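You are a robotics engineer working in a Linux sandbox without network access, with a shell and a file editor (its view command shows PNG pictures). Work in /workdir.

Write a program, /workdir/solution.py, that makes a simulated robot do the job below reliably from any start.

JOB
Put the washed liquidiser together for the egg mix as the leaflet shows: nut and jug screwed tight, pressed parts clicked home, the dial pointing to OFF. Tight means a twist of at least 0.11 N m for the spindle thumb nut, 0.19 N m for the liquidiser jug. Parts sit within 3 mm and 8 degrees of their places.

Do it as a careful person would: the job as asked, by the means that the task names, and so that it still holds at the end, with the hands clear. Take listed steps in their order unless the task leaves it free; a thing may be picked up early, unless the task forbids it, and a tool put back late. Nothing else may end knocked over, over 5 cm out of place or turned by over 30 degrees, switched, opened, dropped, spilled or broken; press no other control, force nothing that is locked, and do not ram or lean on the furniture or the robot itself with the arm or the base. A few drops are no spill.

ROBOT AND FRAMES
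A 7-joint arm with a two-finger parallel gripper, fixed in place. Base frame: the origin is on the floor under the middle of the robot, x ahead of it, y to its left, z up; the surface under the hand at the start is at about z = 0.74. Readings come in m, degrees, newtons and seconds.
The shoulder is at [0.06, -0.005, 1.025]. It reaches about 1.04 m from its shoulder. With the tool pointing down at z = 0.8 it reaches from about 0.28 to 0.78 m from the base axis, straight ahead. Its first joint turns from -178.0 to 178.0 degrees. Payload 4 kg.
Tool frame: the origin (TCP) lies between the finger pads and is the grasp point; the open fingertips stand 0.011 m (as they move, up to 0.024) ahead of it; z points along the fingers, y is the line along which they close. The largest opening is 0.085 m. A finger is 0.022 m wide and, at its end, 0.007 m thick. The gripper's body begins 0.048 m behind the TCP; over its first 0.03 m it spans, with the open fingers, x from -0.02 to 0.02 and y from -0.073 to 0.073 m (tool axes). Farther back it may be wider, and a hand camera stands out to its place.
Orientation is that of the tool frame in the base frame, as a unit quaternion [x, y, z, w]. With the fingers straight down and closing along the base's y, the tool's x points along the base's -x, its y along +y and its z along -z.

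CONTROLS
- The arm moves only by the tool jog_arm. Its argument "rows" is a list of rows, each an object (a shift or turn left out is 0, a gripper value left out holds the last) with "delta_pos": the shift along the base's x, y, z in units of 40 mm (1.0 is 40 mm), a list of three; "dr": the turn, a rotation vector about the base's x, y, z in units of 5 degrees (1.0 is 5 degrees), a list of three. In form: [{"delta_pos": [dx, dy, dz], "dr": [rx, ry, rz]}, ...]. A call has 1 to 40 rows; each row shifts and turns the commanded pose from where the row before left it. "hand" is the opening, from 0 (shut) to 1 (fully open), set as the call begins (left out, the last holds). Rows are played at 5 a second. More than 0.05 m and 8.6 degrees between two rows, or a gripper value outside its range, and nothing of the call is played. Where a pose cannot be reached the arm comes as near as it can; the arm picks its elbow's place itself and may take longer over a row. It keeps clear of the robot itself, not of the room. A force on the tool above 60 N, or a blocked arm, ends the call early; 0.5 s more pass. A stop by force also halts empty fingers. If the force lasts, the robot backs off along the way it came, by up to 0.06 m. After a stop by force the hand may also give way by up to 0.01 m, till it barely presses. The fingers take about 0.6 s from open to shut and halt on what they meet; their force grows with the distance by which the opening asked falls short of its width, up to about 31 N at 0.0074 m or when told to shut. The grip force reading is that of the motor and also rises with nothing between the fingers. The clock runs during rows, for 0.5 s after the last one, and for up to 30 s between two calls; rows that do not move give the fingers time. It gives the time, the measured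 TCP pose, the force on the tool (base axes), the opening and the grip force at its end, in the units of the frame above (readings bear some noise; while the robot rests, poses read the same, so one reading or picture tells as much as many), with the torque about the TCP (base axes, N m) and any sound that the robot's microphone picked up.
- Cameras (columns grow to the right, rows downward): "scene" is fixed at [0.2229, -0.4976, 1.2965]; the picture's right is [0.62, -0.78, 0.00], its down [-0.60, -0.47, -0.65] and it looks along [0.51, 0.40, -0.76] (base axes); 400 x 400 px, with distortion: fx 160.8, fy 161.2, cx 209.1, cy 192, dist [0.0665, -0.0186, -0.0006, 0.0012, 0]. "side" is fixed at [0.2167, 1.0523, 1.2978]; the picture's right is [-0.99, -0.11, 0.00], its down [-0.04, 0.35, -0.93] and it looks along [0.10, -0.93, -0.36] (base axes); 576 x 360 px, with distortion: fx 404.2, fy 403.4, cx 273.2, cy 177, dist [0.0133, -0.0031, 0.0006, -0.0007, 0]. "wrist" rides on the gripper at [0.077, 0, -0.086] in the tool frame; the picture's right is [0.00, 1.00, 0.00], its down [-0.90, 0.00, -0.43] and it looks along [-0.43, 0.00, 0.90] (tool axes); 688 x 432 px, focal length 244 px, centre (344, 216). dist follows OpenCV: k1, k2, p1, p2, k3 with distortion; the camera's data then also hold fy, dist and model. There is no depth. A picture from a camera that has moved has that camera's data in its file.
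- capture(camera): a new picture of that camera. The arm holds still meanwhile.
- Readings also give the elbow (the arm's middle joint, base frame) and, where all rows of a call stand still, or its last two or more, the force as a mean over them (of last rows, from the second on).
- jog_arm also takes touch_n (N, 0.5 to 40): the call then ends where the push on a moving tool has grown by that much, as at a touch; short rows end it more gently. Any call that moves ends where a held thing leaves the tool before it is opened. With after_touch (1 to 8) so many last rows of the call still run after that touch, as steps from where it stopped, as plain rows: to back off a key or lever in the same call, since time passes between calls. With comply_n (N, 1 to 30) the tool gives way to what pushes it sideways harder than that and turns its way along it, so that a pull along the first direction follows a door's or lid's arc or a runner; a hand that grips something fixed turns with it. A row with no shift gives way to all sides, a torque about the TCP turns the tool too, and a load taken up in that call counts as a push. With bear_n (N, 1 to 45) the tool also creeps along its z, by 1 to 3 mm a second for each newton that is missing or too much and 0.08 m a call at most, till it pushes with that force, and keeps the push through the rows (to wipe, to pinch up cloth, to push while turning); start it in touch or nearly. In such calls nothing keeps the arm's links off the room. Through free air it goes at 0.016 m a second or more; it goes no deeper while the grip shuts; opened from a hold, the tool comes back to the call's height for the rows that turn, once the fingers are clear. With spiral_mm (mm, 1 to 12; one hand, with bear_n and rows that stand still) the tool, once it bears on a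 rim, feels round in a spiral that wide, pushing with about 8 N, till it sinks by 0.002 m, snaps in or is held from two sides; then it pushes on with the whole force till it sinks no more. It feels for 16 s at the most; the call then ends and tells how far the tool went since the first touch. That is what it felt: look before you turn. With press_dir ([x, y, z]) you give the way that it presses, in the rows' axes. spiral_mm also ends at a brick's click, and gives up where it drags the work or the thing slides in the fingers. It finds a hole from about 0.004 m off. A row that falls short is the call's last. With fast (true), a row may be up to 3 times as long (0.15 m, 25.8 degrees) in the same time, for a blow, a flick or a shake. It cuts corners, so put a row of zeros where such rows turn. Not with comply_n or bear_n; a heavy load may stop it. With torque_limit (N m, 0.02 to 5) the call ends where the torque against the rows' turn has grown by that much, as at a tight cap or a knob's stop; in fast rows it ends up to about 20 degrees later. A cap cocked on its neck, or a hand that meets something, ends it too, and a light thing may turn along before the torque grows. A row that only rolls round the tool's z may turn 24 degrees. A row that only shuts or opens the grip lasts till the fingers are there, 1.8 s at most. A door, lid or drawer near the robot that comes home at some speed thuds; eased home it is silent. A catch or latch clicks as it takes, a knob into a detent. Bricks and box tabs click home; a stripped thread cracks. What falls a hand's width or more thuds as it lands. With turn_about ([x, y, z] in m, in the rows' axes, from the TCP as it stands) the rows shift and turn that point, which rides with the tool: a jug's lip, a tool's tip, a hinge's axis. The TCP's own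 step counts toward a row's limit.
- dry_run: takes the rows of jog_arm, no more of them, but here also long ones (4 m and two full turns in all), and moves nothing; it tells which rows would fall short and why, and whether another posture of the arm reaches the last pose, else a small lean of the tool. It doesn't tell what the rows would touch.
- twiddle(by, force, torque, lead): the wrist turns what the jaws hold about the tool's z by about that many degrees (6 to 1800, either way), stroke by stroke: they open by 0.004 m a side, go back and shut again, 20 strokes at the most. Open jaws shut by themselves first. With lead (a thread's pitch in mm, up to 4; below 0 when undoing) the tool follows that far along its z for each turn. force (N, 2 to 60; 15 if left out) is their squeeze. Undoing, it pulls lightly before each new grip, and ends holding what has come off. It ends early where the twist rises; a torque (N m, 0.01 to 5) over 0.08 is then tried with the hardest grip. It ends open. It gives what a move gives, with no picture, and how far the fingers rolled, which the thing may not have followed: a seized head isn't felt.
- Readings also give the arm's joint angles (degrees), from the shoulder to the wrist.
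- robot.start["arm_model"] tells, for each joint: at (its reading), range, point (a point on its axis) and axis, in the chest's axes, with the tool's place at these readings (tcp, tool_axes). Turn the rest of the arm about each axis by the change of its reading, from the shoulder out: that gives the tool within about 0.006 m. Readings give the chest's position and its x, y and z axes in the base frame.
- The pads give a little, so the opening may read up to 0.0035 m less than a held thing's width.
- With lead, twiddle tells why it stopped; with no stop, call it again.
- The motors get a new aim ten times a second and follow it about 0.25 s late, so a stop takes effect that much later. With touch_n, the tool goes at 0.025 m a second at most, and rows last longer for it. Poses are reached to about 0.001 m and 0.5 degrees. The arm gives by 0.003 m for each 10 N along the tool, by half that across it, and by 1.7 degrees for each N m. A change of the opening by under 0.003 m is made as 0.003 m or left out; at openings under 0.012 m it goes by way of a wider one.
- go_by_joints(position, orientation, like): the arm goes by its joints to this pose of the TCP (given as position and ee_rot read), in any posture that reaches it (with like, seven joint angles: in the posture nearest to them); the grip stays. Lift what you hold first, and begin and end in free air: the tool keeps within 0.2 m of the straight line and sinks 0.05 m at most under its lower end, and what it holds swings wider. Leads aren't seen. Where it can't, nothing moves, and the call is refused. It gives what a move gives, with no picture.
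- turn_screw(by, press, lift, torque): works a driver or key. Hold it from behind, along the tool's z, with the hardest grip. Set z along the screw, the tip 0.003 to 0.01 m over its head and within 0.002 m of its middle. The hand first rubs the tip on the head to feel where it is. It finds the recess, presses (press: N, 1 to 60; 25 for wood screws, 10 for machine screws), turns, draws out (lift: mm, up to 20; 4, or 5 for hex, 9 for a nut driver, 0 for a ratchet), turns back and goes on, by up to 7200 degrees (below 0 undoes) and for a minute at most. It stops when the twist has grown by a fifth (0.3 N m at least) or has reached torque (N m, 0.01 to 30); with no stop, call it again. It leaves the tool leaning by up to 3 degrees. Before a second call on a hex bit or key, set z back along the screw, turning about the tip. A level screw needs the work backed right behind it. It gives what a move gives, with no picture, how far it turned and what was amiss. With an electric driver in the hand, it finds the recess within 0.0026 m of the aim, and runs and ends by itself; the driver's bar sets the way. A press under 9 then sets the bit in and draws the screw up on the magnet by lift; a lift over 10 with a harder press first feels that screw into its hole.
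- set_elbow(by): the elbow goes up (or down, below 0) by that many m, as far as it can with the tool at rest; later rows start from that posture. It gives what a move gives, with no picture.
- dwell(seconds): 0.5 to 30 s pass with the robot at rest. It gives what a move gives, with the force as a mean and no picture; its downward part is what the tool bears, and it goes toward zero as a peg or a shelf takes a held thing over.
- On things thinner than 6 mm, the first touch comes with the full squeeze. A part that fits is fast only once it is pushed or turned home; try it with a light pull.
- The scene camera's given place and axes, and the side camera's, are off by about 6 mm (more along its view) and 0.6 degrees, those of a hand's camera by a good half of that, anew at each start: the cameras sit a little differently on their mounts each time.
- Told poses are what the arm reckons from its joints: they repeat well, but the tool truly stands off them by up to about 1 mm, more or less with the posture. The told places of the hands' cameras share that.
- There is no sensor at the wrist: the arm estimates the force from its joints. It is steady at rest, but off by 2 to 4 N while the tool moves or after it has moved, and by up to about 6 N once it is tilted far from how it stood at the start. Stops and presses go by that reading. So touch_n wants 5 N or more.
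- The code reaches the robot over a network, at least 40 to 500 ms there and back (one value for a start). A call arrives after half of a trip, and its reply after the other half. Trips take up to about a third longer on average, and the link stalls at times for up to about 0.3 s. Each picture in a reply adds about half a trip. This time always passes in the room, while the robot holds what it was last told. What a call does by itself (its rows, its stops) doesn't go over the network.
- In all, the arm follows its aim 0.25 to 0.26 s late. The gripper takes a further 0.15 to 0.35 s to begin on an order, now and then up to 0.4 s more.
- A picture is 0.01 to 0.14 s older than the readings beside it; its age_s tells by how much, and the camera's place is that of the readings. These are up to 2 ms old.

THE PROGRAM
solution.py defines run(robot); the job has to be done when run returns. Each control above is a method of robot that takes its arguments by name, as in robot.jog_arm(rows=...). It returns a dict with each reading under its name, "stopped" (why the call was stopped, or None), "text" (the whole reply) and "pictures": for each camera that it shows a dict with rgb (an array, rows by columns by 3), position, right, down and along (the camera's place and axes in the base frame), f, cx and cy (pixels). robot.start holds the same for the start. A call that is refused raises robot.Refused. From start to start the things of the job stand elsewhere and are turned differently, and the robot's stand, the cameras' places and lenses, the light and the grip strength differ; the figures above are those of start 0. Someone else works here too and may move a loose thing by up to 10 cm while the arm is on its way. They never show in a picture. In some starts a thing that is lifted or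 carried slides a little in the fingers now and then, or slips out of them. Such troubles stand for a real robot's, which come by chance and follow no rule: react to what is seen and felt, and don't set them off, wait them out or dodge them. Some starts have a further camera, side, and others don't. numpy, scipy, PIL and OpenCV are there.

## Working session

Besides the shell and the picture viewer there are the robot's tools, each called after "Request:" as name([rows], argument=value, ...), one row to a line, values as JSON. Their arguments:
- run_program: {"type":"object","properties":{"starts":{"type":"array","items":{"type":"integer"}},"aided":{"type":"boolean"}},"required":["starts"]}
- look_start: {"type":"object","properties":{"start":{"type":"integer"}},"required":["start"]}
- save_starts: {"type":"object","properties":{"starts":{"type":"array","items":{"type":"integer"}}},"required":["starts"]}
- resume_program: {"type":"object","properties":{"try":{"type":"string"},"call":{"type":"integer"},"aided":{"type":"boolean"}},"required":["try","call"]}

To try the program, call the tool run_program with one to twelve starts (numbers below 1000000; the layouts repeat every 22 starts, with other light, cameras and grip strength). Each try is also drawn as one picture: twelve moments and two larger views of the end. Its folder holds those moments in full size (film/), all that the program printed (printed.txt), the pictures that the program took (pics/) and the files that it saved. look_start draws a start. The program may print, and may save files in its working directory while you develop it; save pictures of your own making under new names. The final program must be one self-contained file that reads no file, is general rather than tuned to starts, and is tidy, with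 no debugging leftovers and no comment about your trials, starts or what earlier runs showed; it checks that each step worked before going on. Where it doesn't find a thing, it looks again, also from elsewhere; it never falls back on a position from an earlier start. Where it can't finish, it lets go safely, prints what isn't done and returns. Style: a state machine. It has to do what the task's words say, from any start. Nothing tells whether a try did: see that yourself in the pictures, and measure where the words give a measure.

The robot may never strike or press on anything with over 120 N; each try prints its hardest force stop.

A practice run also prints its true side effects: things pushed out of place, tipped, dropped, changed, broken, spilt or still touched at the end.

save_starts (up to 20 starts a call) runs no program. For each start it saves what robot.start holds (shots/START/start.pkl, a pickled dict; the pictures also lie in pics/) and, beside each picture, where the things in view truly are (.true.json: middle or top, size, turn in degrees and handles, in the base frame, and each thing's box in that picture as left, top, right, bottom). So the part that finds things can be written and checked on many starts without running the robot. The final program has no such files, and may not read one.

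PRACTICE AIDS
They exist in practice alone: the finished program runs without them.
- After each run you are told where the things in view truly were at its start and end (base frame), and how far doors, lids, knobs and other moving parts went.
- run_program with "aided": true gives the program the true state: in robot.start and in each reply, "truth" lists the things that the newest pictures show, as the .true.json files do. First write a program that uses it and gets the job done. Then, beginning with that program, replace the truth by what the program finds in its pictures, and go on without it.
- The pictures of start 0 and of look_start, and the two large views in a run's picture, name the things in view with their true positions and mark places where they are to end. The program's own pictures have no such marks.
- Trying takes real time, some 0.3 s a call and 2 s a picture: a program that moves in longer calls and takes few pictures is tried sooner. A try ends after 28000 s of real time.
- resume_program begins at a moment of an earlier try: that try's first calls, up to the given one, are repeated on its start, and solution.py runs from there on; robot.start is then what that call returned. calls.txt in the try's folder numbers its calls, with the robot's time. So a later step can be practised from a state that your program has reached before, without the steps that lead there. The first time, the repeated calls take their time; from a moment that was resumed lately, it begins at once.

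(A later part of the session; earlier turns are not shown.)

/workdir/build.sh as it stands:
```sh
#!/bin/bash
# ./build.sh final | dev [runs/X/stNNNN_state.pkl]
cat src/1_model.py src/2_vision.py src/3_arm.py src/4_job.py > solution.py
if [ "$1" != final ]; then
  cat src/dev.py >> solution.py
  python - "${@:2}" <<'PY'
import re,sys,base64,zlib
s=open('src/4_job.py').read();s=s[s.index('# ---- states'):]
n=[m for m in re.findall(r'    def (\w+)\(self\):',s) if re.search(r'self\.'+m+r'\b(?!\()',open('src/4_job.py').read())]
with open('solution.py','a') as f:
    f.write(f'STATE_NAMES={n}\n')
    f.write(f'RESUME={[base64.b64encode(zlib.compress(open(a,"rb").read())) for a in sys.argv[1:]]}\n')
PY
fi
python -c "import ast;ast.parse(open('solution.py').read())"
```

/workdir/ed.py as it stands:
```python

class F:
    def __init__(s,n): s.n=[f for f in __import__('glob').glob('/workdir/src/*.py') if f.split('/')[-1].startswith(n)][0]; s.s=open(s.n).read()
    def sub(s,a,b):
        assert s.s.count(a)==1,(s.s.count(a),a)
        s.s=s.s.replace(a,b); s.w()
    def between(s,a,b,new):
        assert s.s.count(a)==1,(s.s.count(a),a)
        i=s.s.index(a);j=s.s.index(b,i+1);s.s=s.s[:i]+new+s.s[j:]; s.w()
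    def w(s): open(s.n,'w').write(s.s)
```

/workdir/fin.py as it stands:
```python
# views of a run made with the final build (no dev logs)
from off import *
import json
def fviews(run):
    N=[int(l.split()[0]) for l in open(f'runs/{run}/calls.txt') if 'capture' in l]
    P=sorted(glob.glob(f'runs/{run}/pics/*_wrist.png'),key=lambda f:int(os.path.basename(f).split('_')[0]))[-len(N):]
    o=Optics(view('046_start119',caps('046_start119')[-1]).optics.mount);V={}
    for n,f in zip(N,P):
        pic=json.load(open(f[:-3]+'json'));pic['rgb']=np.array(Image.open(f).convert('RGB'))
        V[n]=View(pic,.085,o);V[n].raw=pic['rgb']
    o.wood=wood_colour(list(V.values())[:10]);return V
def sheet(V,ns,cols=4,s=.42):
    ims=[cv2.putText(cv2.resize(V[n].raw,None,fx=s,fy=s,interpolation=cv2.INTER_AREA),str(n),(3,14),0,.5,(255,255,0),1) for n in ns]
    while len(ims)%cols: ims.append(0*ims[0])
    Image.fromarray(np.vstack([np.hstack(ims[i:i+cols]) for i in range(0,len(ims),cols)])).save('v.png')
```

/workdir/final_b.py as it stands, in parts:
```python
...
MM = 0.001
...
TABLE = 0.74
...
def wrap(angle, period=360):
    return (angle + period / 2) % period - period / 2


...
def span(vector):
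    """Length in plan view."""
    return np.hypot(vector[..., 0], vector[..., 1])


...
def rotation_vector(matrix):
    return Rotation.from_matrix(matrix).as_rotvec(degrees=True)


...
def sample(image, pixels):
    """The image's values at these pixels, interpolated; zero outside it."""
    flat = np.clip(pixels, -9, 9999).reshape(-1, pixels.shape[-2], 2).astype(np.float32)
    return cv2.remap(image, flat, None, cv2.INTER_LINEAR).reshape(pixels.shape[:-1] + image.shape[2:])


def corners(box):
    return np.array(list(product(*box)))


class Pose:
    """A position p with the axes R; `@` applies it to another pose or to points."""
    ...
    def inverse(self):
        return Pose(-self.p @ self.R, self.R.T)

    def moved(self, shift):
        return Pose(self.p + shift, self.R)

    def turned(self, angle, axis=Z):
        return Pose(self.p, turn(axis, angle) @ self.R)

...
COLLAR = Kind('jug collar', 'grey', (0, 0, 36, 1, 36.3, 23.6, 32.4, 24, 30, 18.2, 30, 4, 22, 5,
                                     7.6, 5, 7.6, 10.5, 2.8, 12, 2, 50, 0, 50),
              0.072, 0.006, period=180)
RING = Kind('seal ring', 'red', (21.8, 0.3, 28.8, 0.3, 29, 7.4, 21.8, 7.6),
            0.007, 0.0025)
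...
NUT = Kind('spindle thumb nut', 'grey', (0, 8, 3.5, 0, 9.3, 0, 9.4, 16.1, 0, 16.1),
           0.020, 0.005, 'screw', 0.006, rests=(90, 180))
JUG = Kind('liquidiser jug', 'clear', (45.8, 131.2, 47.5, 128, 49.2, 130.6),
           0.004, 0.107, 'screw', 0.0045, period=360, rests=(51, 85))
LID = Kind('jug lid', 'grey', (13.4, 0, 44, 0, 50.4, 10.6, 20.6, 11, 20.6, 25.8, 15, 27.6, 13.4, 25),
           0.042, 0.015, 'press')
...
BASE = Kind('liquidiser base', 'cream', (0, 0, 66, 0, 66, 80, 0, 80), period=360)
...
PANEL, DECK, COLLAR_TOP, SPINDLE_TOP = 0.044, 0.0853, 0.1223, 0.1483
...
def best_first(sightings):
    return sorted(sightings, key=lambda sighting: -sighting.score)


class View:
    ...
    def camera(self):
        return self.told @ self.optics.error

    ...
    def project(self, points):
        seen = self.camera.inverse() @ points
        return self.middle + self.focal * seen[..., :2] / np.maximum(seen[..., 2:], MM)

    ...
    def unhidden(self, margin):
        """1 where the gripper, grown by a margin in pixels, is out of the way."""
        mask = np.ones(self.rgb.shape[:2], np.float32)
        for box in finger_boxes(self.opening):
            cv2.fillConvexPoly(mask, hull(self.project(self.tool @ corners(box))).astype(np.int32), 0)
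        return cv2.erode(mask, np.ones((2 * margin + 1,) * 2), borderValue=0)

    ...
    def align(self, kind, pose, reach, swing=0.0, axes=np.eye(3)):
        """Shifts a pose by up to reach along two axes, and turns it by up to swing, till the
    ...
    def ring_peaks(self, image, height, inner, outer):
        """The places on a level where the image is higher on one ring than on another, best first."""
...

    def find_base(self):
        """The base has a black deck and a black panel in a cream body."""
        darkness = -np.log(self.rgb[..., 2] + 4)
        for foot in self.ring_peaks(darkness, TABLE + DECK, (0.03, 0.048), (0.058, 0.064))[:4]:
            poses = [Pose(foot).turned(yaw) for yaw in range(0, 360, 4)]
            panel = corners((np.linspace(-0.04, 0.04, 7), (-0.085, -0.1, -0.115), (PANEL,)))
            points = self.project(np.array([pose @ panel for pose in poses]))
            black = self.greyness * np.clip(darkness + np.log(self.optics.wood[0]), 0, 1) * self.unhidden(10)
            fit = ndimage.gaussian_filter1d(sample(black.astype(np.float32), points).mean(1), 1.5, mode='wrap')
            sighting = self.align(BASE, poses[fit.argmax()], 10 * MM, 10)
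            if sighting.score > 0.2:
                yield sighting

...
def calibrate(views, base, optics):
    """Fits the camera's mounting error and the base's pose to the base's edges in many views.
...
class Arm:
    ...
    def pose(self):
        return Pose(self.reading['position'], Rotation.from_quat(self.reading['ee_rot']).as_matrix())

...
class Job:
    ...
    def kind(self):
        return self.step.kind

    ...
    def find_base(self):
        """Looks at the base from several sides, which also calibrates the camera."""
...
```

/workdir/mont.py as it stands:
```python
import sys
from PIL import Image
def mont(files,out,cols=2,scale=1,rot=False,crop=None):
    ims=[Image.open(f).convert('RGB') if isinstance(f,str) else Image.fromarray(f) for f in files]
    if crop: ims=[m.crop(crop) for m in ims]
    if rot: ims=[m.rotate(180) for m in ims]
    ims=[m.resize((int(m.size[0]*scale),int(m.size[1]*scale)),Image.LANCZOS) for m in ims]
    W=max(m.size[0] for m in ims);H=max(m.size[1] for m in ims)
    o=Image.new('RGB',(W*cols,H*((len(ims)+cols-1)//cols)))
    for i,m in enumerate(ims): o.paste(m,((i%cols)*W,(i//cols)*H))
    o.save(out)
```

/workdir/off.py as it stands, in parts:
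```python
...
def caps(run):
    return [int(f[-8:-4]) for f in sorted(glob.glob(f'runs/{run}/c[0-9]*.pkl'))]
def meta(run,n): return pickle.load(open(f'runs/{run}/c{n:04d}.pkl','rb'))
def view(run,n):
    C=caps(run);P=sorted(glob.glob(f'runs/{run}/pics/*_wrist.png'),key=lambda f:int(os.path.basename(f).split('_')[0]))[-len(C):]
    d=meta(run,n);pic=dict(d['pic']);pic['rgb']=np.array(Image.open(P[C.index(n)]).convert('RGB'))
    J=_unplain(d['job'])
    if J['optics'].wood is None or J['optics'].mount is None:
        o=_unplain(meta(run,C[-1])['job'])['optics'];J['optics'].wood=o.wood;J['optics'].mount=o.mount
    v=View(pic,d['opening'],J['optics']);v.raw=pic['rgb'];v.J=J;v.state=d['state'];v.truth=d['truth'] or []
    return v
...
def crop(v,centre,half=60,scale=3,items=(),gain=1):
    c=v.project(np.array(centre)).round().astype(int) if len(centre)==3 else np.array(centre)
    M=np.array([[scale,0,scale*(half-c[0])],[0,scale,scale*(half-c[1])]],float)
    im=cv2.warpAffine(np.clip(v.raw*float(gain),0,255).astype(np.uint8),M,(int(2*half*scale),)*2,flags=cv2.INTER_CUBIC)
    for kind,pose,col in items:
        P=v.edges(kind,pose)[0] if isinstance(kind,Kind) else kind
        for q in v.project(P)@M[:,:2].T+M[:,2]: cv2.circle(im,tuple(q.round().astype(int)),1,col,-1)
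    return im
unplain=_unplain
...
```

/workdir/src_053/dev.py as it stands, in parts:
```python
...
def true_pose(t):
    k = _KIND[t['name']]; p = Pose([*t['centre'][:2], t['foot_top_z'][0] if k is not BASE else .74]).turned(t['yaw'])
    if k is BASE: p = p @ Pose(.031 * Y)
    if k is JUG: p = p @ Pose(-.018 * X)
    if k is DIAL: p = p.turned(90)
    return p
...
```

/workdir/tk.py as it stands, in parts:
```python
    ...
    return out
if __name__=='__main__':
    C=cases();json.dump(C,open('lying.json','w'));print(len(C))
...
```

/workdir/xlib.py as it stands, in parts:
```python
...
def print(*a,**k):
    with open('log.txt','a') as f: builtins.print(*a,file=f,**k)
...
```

View /workdir/v.png

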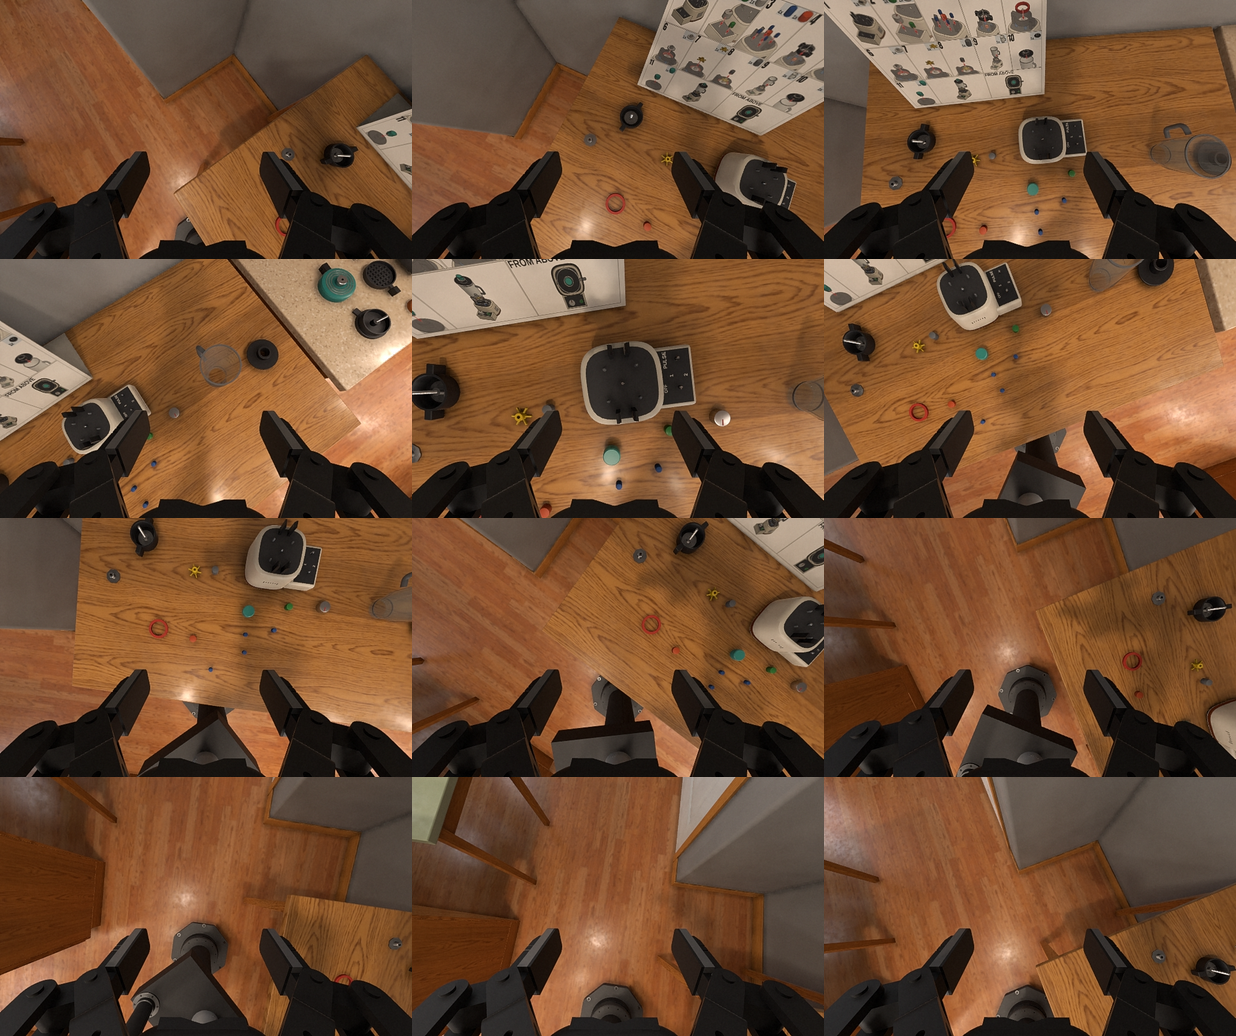

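```bash
cd /workdir && cat > tb.py <<'E'
from fin import *
def cands(v):
    darkness=-np.log(v.rgb[...,2]+4);out=[]
    for foot in v.ring_peaks(darkness,TABLE+DECK,(0.03,0.048),(0.058,0.064))[:4]:
        poses=[Pose(foot).turned(yaw) for yaw in range(0,360,4)]
        panel=corners((np.linspace(-0.04,0.04,7),(-0.085,-0.1,-0.115),(PANEL,)))
        points=v.project(np.array([pose@panel for pose in poses]))
        black=v.greyness*np.clip(darkness+np.log(v.optics.wood[0]),0,1)*v.unhidden(10)
        fit=ndimage.gaussian_filter1d(sample(black.astype(np.float32),points).mean(1),1.5,mode='wrap')
        s=v.align(BASE,poses[fit.argmax()],10*MM,10);out.append(s)
    return out
if __name__=='__main__':
  V=fviews('053_start2011');B=Pose([.437,-.549,.74]).turned(-45)@Pose(.031*Y)
  print(B.p)
  for n,v in list(V.items())[:23]:
    print(n,[(round(float(span(s.pose.p-B.p)),3),round(wrap(s.pose.yaw+45)),round(float(s.score),3)) for s in cands(v)])
  v=V[28];s=cands(v)[0]
  mont([crop(v,B@(-.02*Y+.08*Z),130,2.2,[(BASE,s.pose,(255,0,0))]),crop(v,B@(-.02*Y+.08*Z),130,2.2,[(BASE,B,(0,255,0))])],'v.png',2)
E
python tb.py
```

```text
[ 0.459 -0.527  0.74 ]
5 [(0.011, 0, 0.41), (0.476, 178, 0.046), (0.109, 70, -0.006), (0.444, -46, 0.022)]
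7 [(0.463, 10, 0.073), (0.01, 0, 0.352), (0.445, 101, 0.039), (0.304, 102, 0.028)]
9 [(0.497, 168, 0.036), (0.013, 0, 0.368), (0.158, 59, -0.006), (0.112, -3, 0.02)]
11 [(0.58, 171, 0.029), (0.59, -55, 0.042), (0.383, -139, 0.018), (0.46, 103, -0.014)]
13 [(0.742, -44, 0.113), (0.746, -17, 0.016), (0.762, 110, -0.004), (1.246, -65, -0.016)]
15 [(0.615, -152, -0.005), (0.753, 101, -0.011), (0.668, 109, 0.003), (1.31, -141, -0.008)]
17 [(0.387, -137, 0.014), (0.609, 99, 0.001), (0.453, 50, 0.005), (0.574, -129, 0.009)]
19 [(0.014, 9, 0.152), (0.121, -28, -0.003), (0.097, -43, 0.008), (0.389, -113, 0.004)]
21 [(0.003, 0, 0.346), (0.308, 93, 0.008), (0.428, -113, 0.031), (0.276, 65, 0.007)]
23 [(0.827, -14, 0.113), (0.486, 147, 0.058), (0.009, 0, 0.256), (0.78, 25, 0.031)]
28 [(0.008, 0, 0.174), (0.288, -164, 0.035), (0.258, -152, -0.016), (0.069, -88, 0.024)]
31 [(0.01, 0, 0.411), (0.464, -1, 0.089), (0.298, 140, 0.011), (0.157, 88, 0.031)]
33 [(0.011, 0, 0.353), (0.477, 26, 0.033), (0.103, 89, 0.007), (0.11, 128, -0.009)]
35 [(0.528, 177, 0.051), (0.355, -138, 0.011), (0.126, -12, -0.02), (0.112, 87, -0.013)]
37 [(0.657, -46, 0.083), (0.627, -56, 0.025), (0.373, 73, 0.03), (0.637, 166, 0.007)]
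39 [(0.798, -14, 0.039), (1.325, -66, -0.002), (0.806, 143, -0.005), (0.756, -55, 0.025)]
41 [(1.392, -129, -0.009), (1.236, 117, 0.005), (0.925, 137, -0.008), (1.352, -109, 0.019)]
43 [(0.662, 98, 0.021), (0.771, 74, -0.009), (0.831, 140, 0.004), (1.16, -140, -0.006)]
45 [(0.385, -110, -0.007), (0.132, 49, 0.009), (0.5, 78, 0.07), (0.359, 82, -0.014)]
47 [(0.008, -1, 0.249), (0.12, -37, -0.012), (0.324, 75, 0.009), (0.491, -171, 0.019)]
49 [(0.306, -134, 0.009), (0.006, -1, 0.302), (0.286, -180, 0.035), (0.084, -33, -0.028)]
54 [(0.008, 0, 0.162), (0.287, -165, 0.035), (0.306, -128, 0.013), (0.267, -162, -0.015)]
57 [(0.006, 124, 0.073), (0.501, -116, 0.072), (0.139, 66, -0.011), (0.108, 75, -0.015)]
```

View /workdir/v.png

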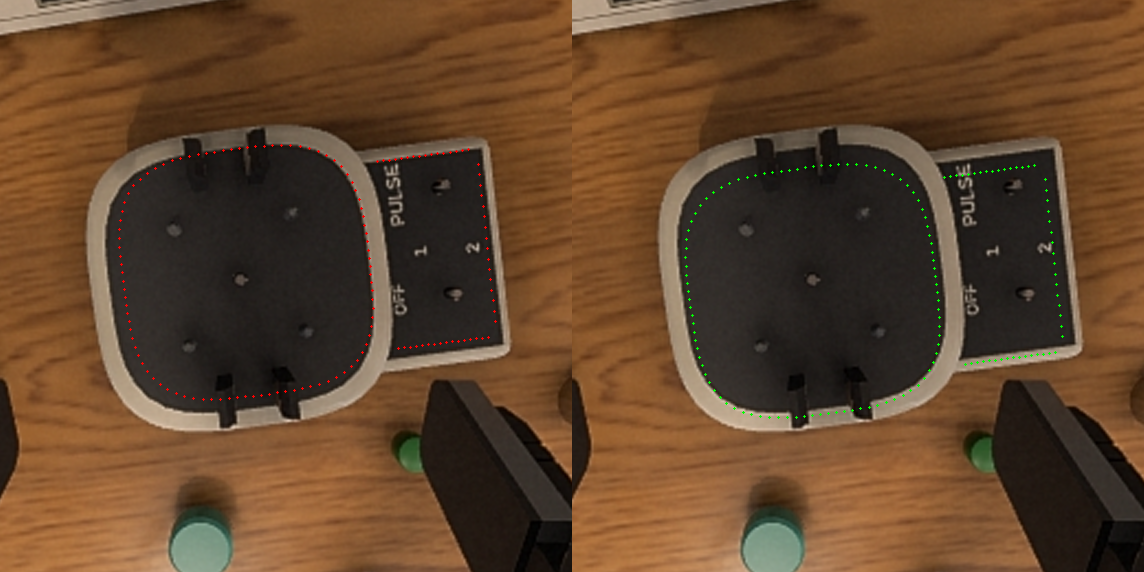

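```bash
cd /workdir && python - <<'E'
from off import *
R=[]
for rd in sorted(glob.glob('runs/04[0468]*')+glob.glob('runs/032*')):
    run=rd[5:];o=unplain(meta(run,caps(run)[-1])['job'])['optics'];R.append(np.r_[o.error.p*1000,rotation_vector(o.error.R)])
R=np.array(R);print(len(R),'mean',R.mean(0),'sd',R.std(0),'max',np.abs(R).max(0))
E
python - <<'E'
from ed import F
f=F('2')
f.sub("""    def blobs(self, paint, neck):""",'''    def align_base(self, pose, reach, swing):
        """Aligns the base at several distances, since the camera may sit nearer or farther than it is told."""
        pose = self.align(BASE, pose, reach, swing).pose
        sight = self.camera.p - pose @ (DECK * Z)
        return best_first(self.align(BASE, pose.moved(nearer * MM * sight / np.linalg.norm(sight)), 6 * MM, 1)
                          for nearer in range(-20, 21, 5))[0]

    def blobs(self, paint, neck):''')
f.sub("""            sighting = self.align(BASE, poses[fit.argmax()], 10 * MM, 10)
            if sighting.score > 0.2:
                yield sighting
""","""            sighting = self.align(BASE, poses[fit.argmax()], 10 * MM, 10)
            if sighting.score > 0.08 and self.align_in_depth(sighting).score > 0.2:
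                yield sighting
""")
f.between("    def align_base(","    def blobs(",'''    def align_in_depth(self, sighting):
        """Aligns a sighting at several distances, since the camera may sit nearer or farther than told."""
        sight = self.camera.p - sighting.pose @ (sighting.kind.height * Z)
        shifts = np.outer(range(-20, 21, 5), sight / np.linalg.norm(sight) * MM)
        return best_first(self.align(sighting.kind, sighting.pose.moved(shift), 7 * MM, 1) for shift in shifts)[0]

''')
f.sub("""        sighting = view.align(BASE, base, 14 * MM, 3)
""","""        sighting = view.align_in_depth(view.align(BASE, base, 30 * MM, 3))
""")
E
cat > tc.py <<'E'
from off import *
rng=np.random.default_rng(int(sys.argv[1]))
runs=[rd[5:] for rd in sorted(glob.glob('runs/048*')+glob.glob('runs/046*'))][int(sys.argv[1])::2]
for run in runs:
    C=caps(run);ns=[n for n in C if meta(run,n)['state']=='find_base'][:6]
    ref=unplain(meta(run,C[C.index(ns[-1])+1])['job'])
    for trial in range(2):
        vs=[view(run,n) for n in ns];o=vs[-1].optics;o.error=Pose(0*Z)
        # make the true mounting error a large one
        e=Pose(rng.choice((-1,1),3)*np.array([8,8,15])*MM,Rotation.from_rotvec(rng.choice((-1,1),3)*.8,degrees=True).as_matrix()) if trial else ref['optics'].error
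        d=ref['optics'].error@e.inverse()
        for v in vs: v.optics=o;v.told=v.told@d
        o.mount=o.mount@d
        t0=time.time();S=list(vs[0].find_base())
        if not S: print(run,trial,'NOT FOUND',e.p*1000);continue
        b,m=calibrate(vs,S[0].pose,o)
        print(run,trial,len(S),round(float(S[0].score),2),'misfit %.2f'%m,'base diff',(b.p-ref['base'].p)[:2]*1000,round(wrap(b.yaw-ref['base'].yaw),2),'cam diff',(o.error.p-e.p)*1000,'%.0fs'%(time.time()-t0),flush=True)
E
(timeout 550 python tc.py 0 > tc0.out 2>&1 &) ; timeout 550 python tc.py 1 > tc1.out 2>&1; sleep 5; cat tc0.out tc1.out
```

```text
40 mean [ 0.429 -0.259  0.316 -0.085  0.04  -0.021] sd [2.267 2.107 3.976 0.2   0.193 0.2  ] max [7.753 5.221 8.66  0.656 0.414 0.449]
046_start119 0 1 0.34 misfit 0.11 base diff [-0.051 -0.029] -0.0 cam diff [ 0.149 -0.099 -0.12 ] 35s
046_start119 1 1 0.16 misfit 0.12 base diff [-0.05  -0.036] -0.01 cam diff [ 0.163 -0.056 -0.107] 25s
046_start125 0 1 0.47 misfit 0.14 base diff [-0.012 -0.006] -0.01 cam diff [-0.001  0.014  0.024] 26s
046_start125 1 1 0.16 misfit 0.14 base diff [-0.005 -0.003] -0.0 cam diff [-0.029 -0.004  0.017] 36s
046_start130 0 1 0.27 misfit 0.11 base diff [0.006 0.067] 0.0 cam diff [-0.218  0.04  -0.209] 39s
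046_start130 1 1 0.16 misfit 0.11 base diff [0.014 0.071] 0.01 cam diff [-0.2    0.073 -0.206] 22s
046_start139 0 1 0.37 misfit 0.14 base diff [0.004 0.003] 0.0 cam diff [ 0.005 -0.015 -0.005] 28s
046_start139 1 1 0.17 misfit 0.15 base diff [ 0.014 -0.008] 0.01 cam diff [-0.003 -0.019  0.001] 34s
048_start66 0 1 0.24 misfit 0.13 base diff [0.006 0.01 ] -0.02 cam diff [0.207 0.108 0.05 ] 29s
048_start66 1 1 0.18 misfit 0.13 base diff [0.008 0.02 ] -0.03 cam diff [0.243 0.05  0.03 ] 24s
048_start71 0 1 0.3 misfit 0.14 base diff [-0.068  0.016] -0.01 cam diff [ 0.24  -0.341  0.269] 34s
048_start71 1 1 0.2 misfit 0.14 base diff [-0.07   0.012] -0.01 cam diff [ 0.234 -0.345  0.266] 44s
048_start78 0 1 0.4 misfit 0.13 base diff [-0.    -0.001] -0.0 cam diff [ 0.002  0.002 -0.   ] 27s
048_start78 1 1 0.12 misfit 0.13 base diff [ 0.002 -0.007] -0.01 cam diff [-0.02   0.012  0.003] 30s
Traceback (most recent call last):
  File "/workdir/tc.py", line 17, in <module>
    print(run,trial,len(S),round(float(S[0].score),2),'misfit %.2f'%m,'base diff',(b.p-ref['base'].p)[:2]*1000,round(wrap(b.yaw-ref['base'].yaw),2),'cam diff',(o.error.p-e.p)*1000,'%.0fs'%(time.time()-t0),flush=True)
                                                                                       ^^^^^^^^^^^^^
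AttributeError: 'NoneType' object has no attribute 'p'
046_start124 0 1 0.23 misfit 0.13 base diff [-0.016  0.131] 0.13 cam diff [0.392 0.149 0.701] 35s
046_start124 1 1 0.16 misfit 0.13 base diff [0.002 0.118] 0.12 cam diff [0.382 0.188 0.677] 29s
046_start128 0 1 0.36 misfit 0.24 base diff [-0.001  0.001] 0.01 cam diff [ 0.008  0.006 -0.014] 28s
046_start128 1 1 0.13 misfit 0.24 base diff [-0.005  0.006] 0.02 cam diff [ 0.018 -0.013  0.005] 38s
046_start131 0 1 0.33 misfit 0.13 base diff [ 0.039 -0.006] 0.01 cam diff [-0.058  0.107 -0.105] 29s
046_start131 1 1 0.12 misfit 0.12 base diff [0.022 0.008] 0.03 cam diff [-0.003  0.177 -0.087] 48s
046_start143 0 1 0.29 misfit 0.17 base diff [0.089 0.048] -0.03 cam diff [-0.09   0.037 -0.292] 37s
046_start143 1 1 0.13 misfit 0.17 base diff [0.09  0.055] -0.03 cam diff [-0.019 -0.077 -0.317] 28s
048_start69 0 1 0.35 misfit 0.12 base diff [-0.02  -0.017] -0.01 cam diff [-0.009 -0.033  0.043] 38s
048_start69 1 1 0.2 misfit 0.12 base diff [-0.023 -0.013] -0.01 cam diff [-0.021 -0.09   0.026] 39s
048_start75 0 1 0.3 misfit 0.11 base diff [-0.033 -0.041] 0.01 cam diff [ 0.078  0.051 -0.102] 29s
048_start75 1 1 0.15 misfit 0.10 base diff [-0.028 -0.05 ] 0.01 cam diff [ 0.071  0.075 -0.115] 22s
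048_start81 0 1 0.35 misfit 0.13 base diff [-0.     0.001] -0.0 cam diff [ 0.021 -0.012  0.013] 26s
048_start81 1 1 0.15 misfit 0.12 base diff [-0.004 -0.012] -0.01 cam diff [ 0.004 -0.17  -0.045] 20s
048_start86 0 1 0.27 misfit 0.12 base diff [-0.009  0.065] -0.01 cam diff [-0.164  0.047 -0.251] 30s
048_start86 1 1 0.15 misfit 0.11 base diff [-0.004  0.064] -0.01 cam diff [-0.141  0.022 -0.267] 30s
```

```bash
cd /workdir && python - <<'E'
from ed import F
F('2').sub("view.align(BASE, base, 30 * MM, 3)","view.align(BASE, base, 25 * MM, 3)")
E
python - <<'E'
from fin import *
V=fviews('053_start2011')
for n in (28,54): print(n,[(s.pose.p,round(float(s.score),2),round(float(V[n].align_in_depth(s).score),2),(V[n].align_in_depth(s).pose.p[2]-TABLE).round(3)) for s in V[n].find_base()])
v=view('048_start84',28);print([(round(float(s.score),2),round(float(v.align_in_depth(s).score),2)) for s in v.find_base()])
for rd in sorted(glob.glob('runs/04[0468]*')+glob.glob('runs/032*')):
    run=rd[5:];d=meta(run,caps(run)[-1]);J=unplain(d['job'])
    s=' '.join(f"{st.kind.name.split()[-1]} {np.round(p.p[:2]*1000,1)}" for st,p in J['fitted'].items() if st.kind in (COLLAR,RING,NUT,JUG,LID))
    T={t['name']:t for t in d['truth'] or []}
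    if COLLAR.name in T and BASE.name in T: s+=f"  TRUE {np.round((true_pose(T[BASE.name]).inverse()@true_pose(T[COLLAR.name])).p[:2]*1000,1)}"
    print(run[4:],s)
E
```

```text
28 [(array([ 0.462, -0.535,  0.74 ]), 0.17, 0.43, np.float64(0.01))]
54 [(array([ 0.462, -0.535,  0.74 ]), 0.16, 0.42, np.float64(0.01))]
[(0.2, 0.45)]
start46 collar [0.8 0.2] ring [1.2 0.5] nut [ 1.2 -0.4] jug [-0.3  0.2] lid [-0.6 -0.6]  TRUE [-0.4  0.3]
start49 collar [0.1 0.5] ring [-0.2  0.6] nut [-1.2 -0.3] jug [-0.3  0.4] lid [-1.5  0.4]  TRUE [-0.5 -0. ]
start50 collar [-0.3  0.4] ring [-0.6  0.3] nut [-1.2 -0.5] jug [-1.4 -0.4] lid [-1.8 -0.3]  TRUE [-0.5  0.4]
start51 collar [-0.4 -0.2] ring [1.  0.8] nut [ 0.2 -0.6]  TRUE [-0.3  0.3]
start52 collar [ 0.3 -0.3] ring [ 0.2 -1.1] nut [ 0.  -0.1] jug [0.6 0. ] lid [0.7 0.5]  TRUE [ 1.  -0.2]
start55   TRUE [ -27.6 -322.5]
start56 collar [-0.2  0.5] ring [-0.3  0.9] nut [-0.9 -0.3] jug [-0.7 -0.5] lid [-1.  -0.5]  TRUE [-1.1 -0. ]
start57 collar [0.1 0.4] ring [-0.6  0.3] nut [-0.1 -0.1] jug [-1.5  0.1] lid [-1.4  0.3]  TRUE [-2.2 -0.1]
start112 collar [ 1.2 -0.5]
start117 collar [ 2.  -0.6] ring [ 2.1 -0.9] nut [ 0.4 -0.6] jug [ 1.3 -0. ] lid [1.6 0.4]
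start118 collar [0.  0.6] ring [-0.1  1.2] nut [-2.4 -0.1] jug [-0.4  0.1] lid [-0.6  0.1]
start120 collar [-0.2  0.7] ring [-0.8  1.4] nut [-1.6  0.1] jug [-1.6 -0.9] lid [-2.4 -0.5]
start121 collar [-0.3  0.4] ring [-0.5  0.7] nut [-0.3  0.3] jug [-0.2  0.4] lid [1.1 0.3]
start126 collar [0.4 0.2] ring [0.5 1.3] nut [-0.3 -0.4] jug [-1.3  0.8] lid [-1.8 -0. ]
start127 collar [-0.3 -0.5] ring [ 0.1 -0.5] nut [0.4 0.2]
start129 collar [-0.2 -0.2] ring [0.5 0.6] nut [2.  0.2] jug [2.2 0.4] lid [2.3 1. ]
start110 collar [0.1 0.5] ring [0.2 0.4] nut [-0.2 -0.4] jug [-1.4  0.3] lid [-1.2 -0.3]
start111 collar [0.4 0.1] ring [-0.4  0.5] nut [-0.5 -0.4] jug [-1.5  0.1] lid [-1.1  0.1]
start113 collar [-1.1 -0.5] ring [-1.6  0.4] nut [-2.  -0.4] jug [-1.7 -1.6] lid [-2.2 -0.9]
start114 collar [-0.5 -0.4] ring [-0.7  0.1] nut [-0.5  0.7] jug [-1.9 -0.2] lid [-2.2 -0.1]
start115 collar [0.4 0.8] ring [-0.   1.3] nut [-0.3 -0.3] jug [-0.7  0.1] lid [-1.3  1.3]
start116 collar [0.1 0.7] ring [-0.3  1.2] nut [-2.1 -0.4] jug [-0.9 -0.3] lid [-1.1 -0.2]
start122 collar [-0.3  0.3] ring [0.2 0.9] nut [-0.7 -0.4] jug [-1.9  0.2] lid [-2.2  0.4]
start123 collar [-0.4  0.5] ring [-0.9  0.1] nut [0.4 0. ] jug [-1.7  0.6] lid [-2.   0.1]
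start119 collar [ 0.3 -0.1] ring [0.4 0.7] nut [-0.5 -0.2] jug [-0.6 -0.2] lid [-0.3 -0.3]
start124 collar [-0.5  0. ] ring [-1.1  0.9] nut [-1.6 -0.6] jug [-1.5  0.3] lid [-1.7  0.3]
start125 collar [0.8 0.4] ring [0.1 0.6] nut [-1.3 -0.2] jug [-0.7  0.1] lid [-0.9 -0.3]
start128 collar [-0.   0.1] ring [ 0.2 -0.3] nut [-0.7 -0.2] jug [2.1 0.2] lid [ 1.8 -0.3]
start130 collar [-1.4 -0. ] ring [-1.8  0.7] nut [-1.5  0.6] jug [-0.8 -0.4] lid [-1.6  0.1]
start131 collar [0.3 0.4] ring [0.7 0.2] nut [-0.9  0.3] jug [ 0.2 -0.6] lid [ 0.1 -0.8]
start139 collar [0.4 0.4] ring [ 0.2 -0. ] nut [ 1.4 -0.4] jug [-1.5 -0.3] lid [-0.5  1.5]
start143 collar [-1.   0.6] ring [-0.3 -0.2] nut [-0.4  0.2] jug [-2.2 -0.4] lid [-1.3  0.9]
start66 collar [0.1 0.8] ring [-0.1  1.2] nut [-0.2 -0.2] jug [-0.7  0.2] lid [-1.3  0.1]  TRUE [-0.8  1.1]
start69 collar [ 0.5 -0.4] ring [ 0.1 -0.6] nut [ 0.3 -0.4] jug [-0.5  0.3] lid [0.2 0.3]  TRUE [-0.4 -0.4]
start71 collar [-0.5 -0.9] ring [-0.6 -0.5] nut [-1.4 -0.8]  TRUE [-0.2 -4.9]
start75 collar [ 0.2 -0.2] ring [0.4 0. ]  TRUE [0.  0.1]
start78   TRUE [-171.  144.]
start81 collar [1.  0.7] ring [1.2 1.3]  TRUE [0.9 1. ]
start84 collar [ 0.6 -0.3] ring [1.2 0. ] nut [ 1.  -0.5] jug [ 1.6 -0.5] lid [ 1.9 -0.2]  TRUE [ 1.4 -0.9]
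start86   TRUE [-198.9  -79. ]
```

```bash
cd /workdir && ./build.sh final && cp solution.py final_c.py && cp -r src src_054 && awk 'length>118' solution.py | wc -l
```

```text
0
```

Request:
run_program(starts=[2011,2017,2018,2019,2020,2021,2022,2023])

```text
start 2011: the program ran to its end; ended at 1430 s after 556 calls; force stops 0; side effects: none; picture: runs/054_start2011/film.png
truly, at the start (base frame, m): liquidiser base middle [0.437, -0.549, 0.798], turned -45.0 degrees; jug collar middle [0.738, -0.29, 0.765], turned 123.0 degrees; seal ring middle [0.51, -0.156, 0.744], turned 118.0 degrees; frothing disc middle [0.714, -0.144, 0.746], turned 152.0 degrees; egg beater star middle [0.579, -0.349, 0.746], turned -144.0 degrees; drive gear middle [0.422, -0.223, 0.746], turned 120.0 degrees; rubber buffer middle [0.335, -0.36, 0.746], turned 142.0 degrees; spindle thumb nut middle [0.542, -0.397, 0.748], turned 9.0 degrees; liquidiser jug middle [0.17, -0.74, 0.806], turned -34.0 degrees; jug lid middle [0.022, -0.826, 0.754], turned 156.0 degrees; filler stopper middle [0.388, -0.404, 0.752], turned 161.0 degrees; speed dial middle [0.263, -0.593, 0.749], turned 41.0 degrees
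truly, at the end (base frame, m): liquidiser base middle [0.437, -0.549, 0.798], turned -45.0 degrees; jug collar middle [0.459, -0.527, 0.863], turned 135.0 degrees; seal ring middle [0.46, -0.528, 0.847], turned 86.0 degrees; liquidiser jug middle [0.472, -0.54, 0.918], turned -44.0 degrees; jug lid middle [0.459, -0.527, 0.99], turned -162.0 degrees; filler stopper middle [0.459, -0.527, 1.007], turned 109.0 degrees; speed dial middle [0.376, -0.583, 0.793], turned -45.0 degrees; pulse button middle [0.411, -0.619, 0.792], turned -97.0 degrees
The liquidiser is put together.

start 2017: the program ran to its end; ended at 1569 s after 638 calls; force stops 0; side effects: none; picture: runs/054_start2017/film.png
truly, at the start (base frame, m): liquidiser base middle [0.43, -0.512, 0.798], turned -127.0 degrees; jug collar middle [0.647, -0.427, 0.765], turned 55.0 degrees; seal ring middle [0.726, -0.283, 0.744], turned 88.0 degrees; frothing disc middle [0.48, -0.202, 0.746], turned 144.0 degrees; egg beater star middle [0.396, -0.3, 0.746], turned -49.0 degrees; drive gear middle [0.564, -0.239, 0.746], turned -30.0 degrees; rubber buffer middle [0.582, -0.483, 0.746], turned -158.0 degrees; rubber buffer middle [0.758, -0.426, 0.746], turned -2.0 degrees; rubber buffer middle [0.522, -0.28, 0.746], turned -150.0 degrees; rubber buffer middle [0.708, -0.182, 0.746], turned -54.0 degrees; spindle thumb nut middle [0.533, -0.455, 0.748], turned 160.0 degrees; liquidiser jug middle [0.33, -0.834, 0.806], turned -164.0 degrees; jug lid middle [0.189, -0.714, 0.754], turned 150.0 degrees; filler stopper middle [0.301, -0.367, 0.752], turned -20.0 degrees; speed dial middle [0.338, -0.584, 0.749], turned -65.0 degrees; pulse button middle [0.484, -0.413, 0.747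], turned -38.0 degrees
truly, at the end (base frame, m): liquidiser base middle [0.43, -0.512, 0.798], turned -127.0 degrees; jug collar middle [0.456, -0.529, 0.863], turned 53.0 degrees; seal ring middle [0.456, -0.529, 0.847], turned 66.0 degrees; frothing disc middle [0.456, -0.53, 0.857], turned 119.0 degrees; egg beater star middle [0.455, -0.53, 0.87], turned -69.0 degrees; drive gear middle [0.455, -0.531, 0.831], turned -47.0 degrees; rubber buffer middle [0.45, -0.498, 0.832], turned 82.0 degrees; rubber buffer middle [0.459, -0.563, 0.832], turned -96.0 degrees; rubber buffer middle [0.423, -0.535, 0.832], turned 107.0 degrees; rubber buffer middle [0.487, -0.526, 0.832], turned -169.0 degrees; spindle thumb nut middle [0.456, -0.529, 0.885], turned 103.0 degrees; liquidiser jug middle [0.445, -0.544, 0.918], turned -127.0 degrees; jug lid middle [0.456, -0.529, 0.99], turned 173.0 degrees; filler stopper middle [0.456, -0.529, 1.007], turned -19.0 degrees; speed dial middle [0.387, -0.456, 0.793], turned -126.0 degrees; pulse button middle [0.357, -0.496, 0.792], turned -165.0 degrees
The liquidiser is put together.

start 2018: the program ran to its end; ended at 1391 s after 539 calls; force stops 0; side effects: none; picture: runs/054_start2018/film.png
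truly, at the start (base frame, m): liquidiser base middle [0.648, -0.046, 0.798], turned -88.0 degrees; jug collar middle [0.343, 0.153, 0.765], turned 82.0 degrees; seal ring middle [0.637, 0.298, 0.744], turned 137.0 degrees; frothing disc middle [0.707, 0.456, 0.746], turned -82.0 degrees; egg beater star middle [0.594, 0.477, 0.746], turned 18.0 degrees; drive gear middle [0.746, 0.178, 0.746], turned 70.0 degrees; rubber buffer middle [0.451, 0.167, 0.746], turned -41.0 degrees; rubber buffer middle [0.481, 0.321, 0.746], turned -70.0 degrees; rubber buffer middle [0.547, 0.396, 0.746], turned 64.0 degrees; rubber buffer middle [0.573, 0.232, 0.746], turned 81.0 degrees; spindle thumb nut middle [0.555, 0.327, 0.748], turned -39.0 degrees; liquidiser jug middle [0.659, -0.216, 0.806], turned -58.0 degrees; jug lid middle [0.356, -0.325, 0.754], turned 36.0 degrees; filler stopper middle [0.454, -0.148, 0.752], turned 29.0 degrees; speed dial middle [0.597, 0.114, 0.749], turned 123.0 degrees; pulse button middle [0.518, 0.068, 0.747], turned 124.0 degrees
truly, at the end (base frame, m): liquidiser base middle [0.648, -0.046, 0.798], turned -88.0 degrees; jug collar middle [0.679, -0.044, 0.863], turned 92.0 degrees; seal ring middle [0.68, -0.044, 0.847], turned 104.0 degrees; frothing disc middle [0.679, -0.044, 0.857], turned -118.0 degrees; egg beater star middle [0.679, -0.043, 0.87], turned -30.0 degrees; drive gear middle [0.679, -0.045, 0.831], turned 22.0 degrees; spindle thumb nut middle [0.679, -0.044, 0.885], turned -27.0 degrees; liquidiser jug middle [0.68, -0.062, 0.918], turned -86.0 degrees; jug lid middle [0.679, -0.044, 0.99], turned 79.0 degrees; filler stopper middle [0.679, -0.044, 1.007], turned 45.0 degrees; speed dial middle [0.579, -0.03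, 0.793], turned -87.0 degrees; pulse button middle [0.581, -0.08, 0.792], turned 104.0 degrees
The liquidiser is put together.

start 2019: the program ran to its end; ended at 1598 s after 573 calls; force stops 0; side effects: none; picture: runs/054_start2019/film.png
truly, at the start (base frame, m): liquidiser base middle [0.428, -0.494, 0.798], turned 47.0 degrees; jug collar middle [0.595, -0.442, 0.765], turned -70.0 degrees; seal ring middle [0.613, -0.02, 0.744], turned -151.0 degrees; frothing disc middle [0.791, -0.31, 0.746], turned -50.0 degrees; egg beater star middle [0.529, -0.19, 0.746], turned -157.0 degrees; drive gear middle [0.661, -0.313, 0.746], turned -47.0 degrees; rubber buffer middle [0.367, -0.369, 0.746], turned 180.0 degrees; rubber buffer middle [0.467, -0.344, 0.746], turned -49.0 degrees; rubber buffer middle [0.496, -0.362, 0.746], turned 179.0 degrees; spindle thumb nut middle [0.728, -0.402, 0.748], turned 52.0 degrees; liquidiser jug middle [0.269, -0.62, 0.806], turned 28.0 degrees; jug lid middle [0.138, -0.461, 0.754], turned 64.0 degrees; filler stopper middle [0.172, -0.57, 0.752], turned -58.0 degrees; speed dial middle [0.39, -0.27, 0.749], turned -122.0 degrees; pulse button middle [0.276, -0.357, 0.747], turned 123.0 degrees
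truly, at the end (base frame, m): liquidiser base middle [0.428, -0.494, 0.798], turned 47.0 degrees; jug collar middle [0.405, -0.474, 0.863], turned -134.0 degrees; seal ring middle [0.406, -0.473, 0.847], turned 155.0 degrees; frothing disc middle [0.405, -0.474, 0.857], turned -78.0 degrees; egg beater star middle [0.405, -0.474, 0.87], turned 166.0 degrees; drive gear middle [0.405, -0.473, 0.831], turned -63.0 degrees; spindle thumb nut middle [0.405, -0.474, 0.885], turned 68.0 degrees; liquidiser jug middle [0.418, -0.461, 0.918], turned 44.0 degrees; jug lid middle [0.405, -0.474, 0.99], turned 95.0 degrees; filler stopper middle [0.405, -0.474, 1.007], turned 10.0 degrees; speed dial middle [0.464, -0.554, 0.793], turned 48.0 degrees; pulse button middle [0.498, -0.518, 0.792], turned 133.0 degrees
The liquidiser is put together.

start 2020: the program ran to its end; ended at 1361 s after 552 calls; force stops 0; side effects: none; picture: runs/054_start2020/film.png
truly, at the start (base frame, m): liquidiser base middle [0.668, -0.045, 0.798], turned -3.0 degrees; jug collar middle [0.674, 0.203, 0.765], turned -23.0 degrees; seal ring middle [0.497, -0.014, 0.744], turned -46.0 degrees; frothing disc middle [0.596, 0.377, 0.746], turned 24.0 degrees; egg beater star middle [0.494, 0.156, 0.746], turned -178.0 degrees; drive gear middle [0.728, 0.354, 0.746], turned -73.0 degrees; rubber buffer middle [0.528, -0.079, 0.746], turned 159.0 degrees; rubber buffer middle [0.736, 0.099, 0.746], turned 13.0 degrees; rubber buffer middle [0.647, 0.356, 0.746], turned 112.0 degrees; rubber buffer middle [0.587, 0.305, 0.746], turned -23.0 degrees; spindle thumb nut middle [0.63, 0.308, 0.748], turned 149.0 degrees; liquidiser jug middle [0.761, -0.285, 0.806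], turned 165.0 degrees; jug lid middle [0.436, -0.328, 0.754], turned 155.0 degrees; filler stopper middle [0.354, -0.079, 0.752], turned -16.0 degrees; speed dial middle [0.378, 0.066, 0.749], turned -92.0 degrees; pulse button middle [0.636, -0.227, 0.747], turned 74.0 degrees
truly, at the end (base frame, m): liquidiser base middle [0.668, -0.045, 0.798], turned -3.0 degrees; jug collar middle [0.67, -0.014, 0.863], turned -4.0 degrees; seal ring middle [0.671, -0.014, 0.847], turned 1.0 degrees; frothing disc middle [0.671, -0.014, 0.857], turned -15.0 degrees; egg beater star middle [0.67, -0.014, 0.87], turned 175.0 degrees; drive gear middle [0.669, -0.014, 0.831], turned -120.0 degrees; rubber buffer middle [0.647, 0.01, 0.832], turned -53.0 degrees; rubber buffer middle [0.691, -0.038, 0.832], turned 86.0 degrees; rubber buffer middle [0.693, 0.008, 0.832], turned -56.0 degrees; spindle thumb nut middle [0.67, -0.014, 0.885], turned 163.0 degrees; liquidiser jug middle [0.688, -0.016, 0.918], turned -4.0 degrees; jug lid middle [0.67, -0.014, 0.99], turned -163.0 degrees; filler stopper middle [0.67, -0.014, 1.007], turned -2.0 degrees; speed dial middle [0.646, -0.112, 0.793], turned -3.0 degrees; pulse button middle [0.696, -0.115, 0.792], turned 98.0 degrees
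The liquidiser is put together.

start 2021: the program ran to its end; ended at 1560 s after 579 calls; force stops 0; side effects: none; picture: runs/054_start2021/film.png
truly, at the start (base frame, m): liquidiser base middle [0.575, -0.156, 0.798], turned -169.0 degrees; jug collar middle [0.482, 0.231, 0.765], turned -92.0 degrees; seal ring middle [0.415, 0.352, 0.744], turned -77.0 degrees; frothing disc middle [0.555, 0.007, 0.746], turned -77.0 degrees; egg beater star middle [0.712, 0.319, 0.746], turned -78.0 degrees; drive gear middle [0.594, 0.211, 0.746], turned -15.0 degrees; rubber buffer middle [0.682, 0.216, 0.746], turned -124.0 degrees; rubber buffer middle [0.441, -0.112, 0.746], turned -84.0 degrees; rubber buffer middle [0.647, 0.064, 0.746], turned 176.0 degrees; rubber buffer middle [0.465, -0.075, 0.746], turned -127.0 degrees; spindle thumb nut middle [0.704, 0.268, 0.748], turned 92.0 degrees; liquidiser jug middle [0.755, -0.187, 0.806], turned 0.0 degrees; jug lid middle [0.649, -0.529, 0.754], turned -176.0 degrees; filler stopper middle [0.447, -0.37, 0.752], turned -163.0 degrees; speed dial middle [0.48, 0.091, 0.749], turned -89.0 degrees; pulse button middle [0.595, -0.35, 0.747], turned -92.0 degrees
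truly, at the end (base frame, m): liquidiser base middle [0.575, -0.156, 0.798], turned -169.0 degrees; jug collar middle [0.582, -0.186, 0.863], turned -169.0 degrees; seal ring middle [0.583, -0.186, 0.847], turned -147.0 degrees; frothing disc middle [0.583, -0.186, 0.857], turned -89.0 degrees; egg beater star middle [0.583, -0.186, 0.87], turned -109.0 degrees; drive gear middle [0.581, -0.186, 0.831], turned -23.0 degrees; spindle thumb nut middle [0.582, -0.186, 0.885], turned 96.0 degrees; liquidiser jug middle [0.565, -0.19, 0.918], turned -168.0 degrees; jug lid middle [0.582, -0.186, 0.99], turned -155.0 degrees; filler stopper middle [0.582, -0.186, 1.007], turned -141.0 degrees; speed dial middle [0.58, -0.085, 0.793], turned -169.0 degrees
The liquidiser is put together.

start 2022: the program ran to its end; ended at 1553 s after 546 calls; force stops 0; side effects: none; picture: runs/054_start2022/film.png
truly, at the start (base frame, m): liquidiser base middle [0.472, 0.004, 0.798], turned -164.0 degrees; jug collar middle [0.65, 0.105, 0.765], turned -86.0 degrees; seal ring middle [0.547, 0.333, 0.744], turned -90.0 degrees; frothing disc middle [0.628, 0.272, 0.746], turned 75.0 degrees; egg beater star middle [0.745, 0.052, 0.746], turned 47.0 degrees; drive gear middle [0.346, 0.255, 0.746], turned -100.0 degrees; rubber buffer middle [0.384, 0.376, 0.746], turned 120.0 degrees; rubber buffer middle [0.349, 0.061, 0.746], turned -176.0 degrees; rubber buffer middle [0.664, 0.401, 0.746], turned -166.0 degrees; rubber buffer middle [0.34, 0.207, 0.746], turned 40.0 degrees; spindle thumb nut middle [0.705, 0.273, 0.748], turned -61.0 degrees; liquidiser jug middle [0.743, -0.245, 0.806], turned -74.0 degrees; jug lid middle [0.472, -0.366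, 0.754], turned 104.0 degrees; filler stopper middle [0.597, -0.22, 0.752], turned 83.0 degrees; speed dial middle [0.601, -0.025, 0.749], turned 33.0 degrees; pulse button middle [0.646, -0.089, 0.747], turned -60.0 degrees
truly, at the end (base frame, m): liquidiser base middle [0.472, 0.004, 0.798], turned -164.0 degrees; jug collar middle [0.481, -0.026, 0.863], turned -165.0 degrees; seal ring middle [0.481, -0.026, 0.847], turned -133.0 degrees; frothing disc middle [0.482, -0.026, 0.857], turned 43.0 degrees; egg beater star middle [0.482, -0.026, 0.87], turned 74.0 degrees; drive gear middle [0.481, -0.026, 0.831], turned -128.0 degrees; rubber buffer middle [0.497, 0.002, 0.832], turned -179.0 degrees; spindle thumb nut middle [0.481, -0.026, 0.885], turned -36.0 degrees; liquidiser jug middle [0.464, -0.031, 0.918], turned -165.0 degrees; jug lid middle [0.481, -0.026, 0.99], turned 139.0 degrees; filler stopper middle [0.481, -0.026, 1.007], turned 101.0 degrees; speed dial middle [0.472, 0.074, 0.793], turned -164.0 degrees; pulse button middle [0.424, 0.06, 0.792], turned -95.0 degrees
The liquidiser is put together.

start 2023: the program ran to its end; ended at 1288 s after 502 calls; force stops 0; side effects: none; picture: runs/054_start2023/film.png
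truly, at the start (base frame, m): liquidiser base middle [0.425, 0.104, 0.798], turned 47.0 degrees; jug collar middle [0.629, 0.192, 0.765], turned -87.0 degrees; seal ring middle [0.634, 0.381, 0.744], turned 37.0 degrees; frothing disc middle [0.43, 0.32, 0.746], turned 28.0 degrees; egg beater star middle [0.715, 0.207, 0.746], turned 79.0 degrees; drive gear middle [0.557, 0.379, 0.746], turned -64.0 degrees; rubber buffer middle [0.676, 0.304, 0.746], turned 23.0 degrees; rubber buffer middle [0.643, 0.302, 0.746], turned 109.0 degrees; rubber buffer middle [0.436, 0.411, 0.746], turned 120.0 degrees; spindle thumb nut middle [0.659, 0.073, 0.748], turned 166.0 degrees; liquidiser jug middle [0.784, -0.19, 0.806], turned -50.0 degrees; jug lid middle [0.497, -0.278, 0.754], turned -93.0 degrees; filler stopper middle [0.604, -0.131, 0.752], turned -85.0 degrees; speed dial middle [0.594, -0.225, 0.749], turned -39.0 degrees; pulse button middle [0.362, -0.105, 0.747], turned -52.0 degrees
truly, at the end (base frame, m): liquidiser base middle [0.425, 0.104, 0.798], turned 47.0 degrees; jug collar middle [0.402, 0.124, 0.863], turned -134.0 degrees; seal ring middle [0.403, 0.123, 0.847], turned 24.0 degrees; frothing disc middle [0.402, 0.124, 0.857], turned 12.0 degrees; egg beater star middle [0.402, 0.124, 0.87], turned 105.0 degrees; drive gear middle [0.402, 0.125, 0.831], turned -53.0 degrees; rubber buffer middle [0.37, 0.124, 0.832], turned 37.0 degrees; rubber buffer middle [0.435, 0.126, 0.832], turned 123.0 degrees; rubber buffer middle [0.401, 0.157, 0.832], turned 127.0 degrees; spindle thumb nut middle [0.402, 0.124, 0.885], turned -139.0 degrees; liquidiser jug middle [0.415, 0.137, 0.918], turned 45.0 degrees; jug lid middle [0.402, 0.124, 0.99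], turned -44.0 degrees; filler stopper middle [0.402, 0.124, 1.007], turned -40.0 degrees; speed dial middle [0.461, 0.043, 0.793], turned 47.0 degrees; pulse button middle [0.496, 0.08, 0.792], turned -40.0 degrees
The liquidiser is put together.
```

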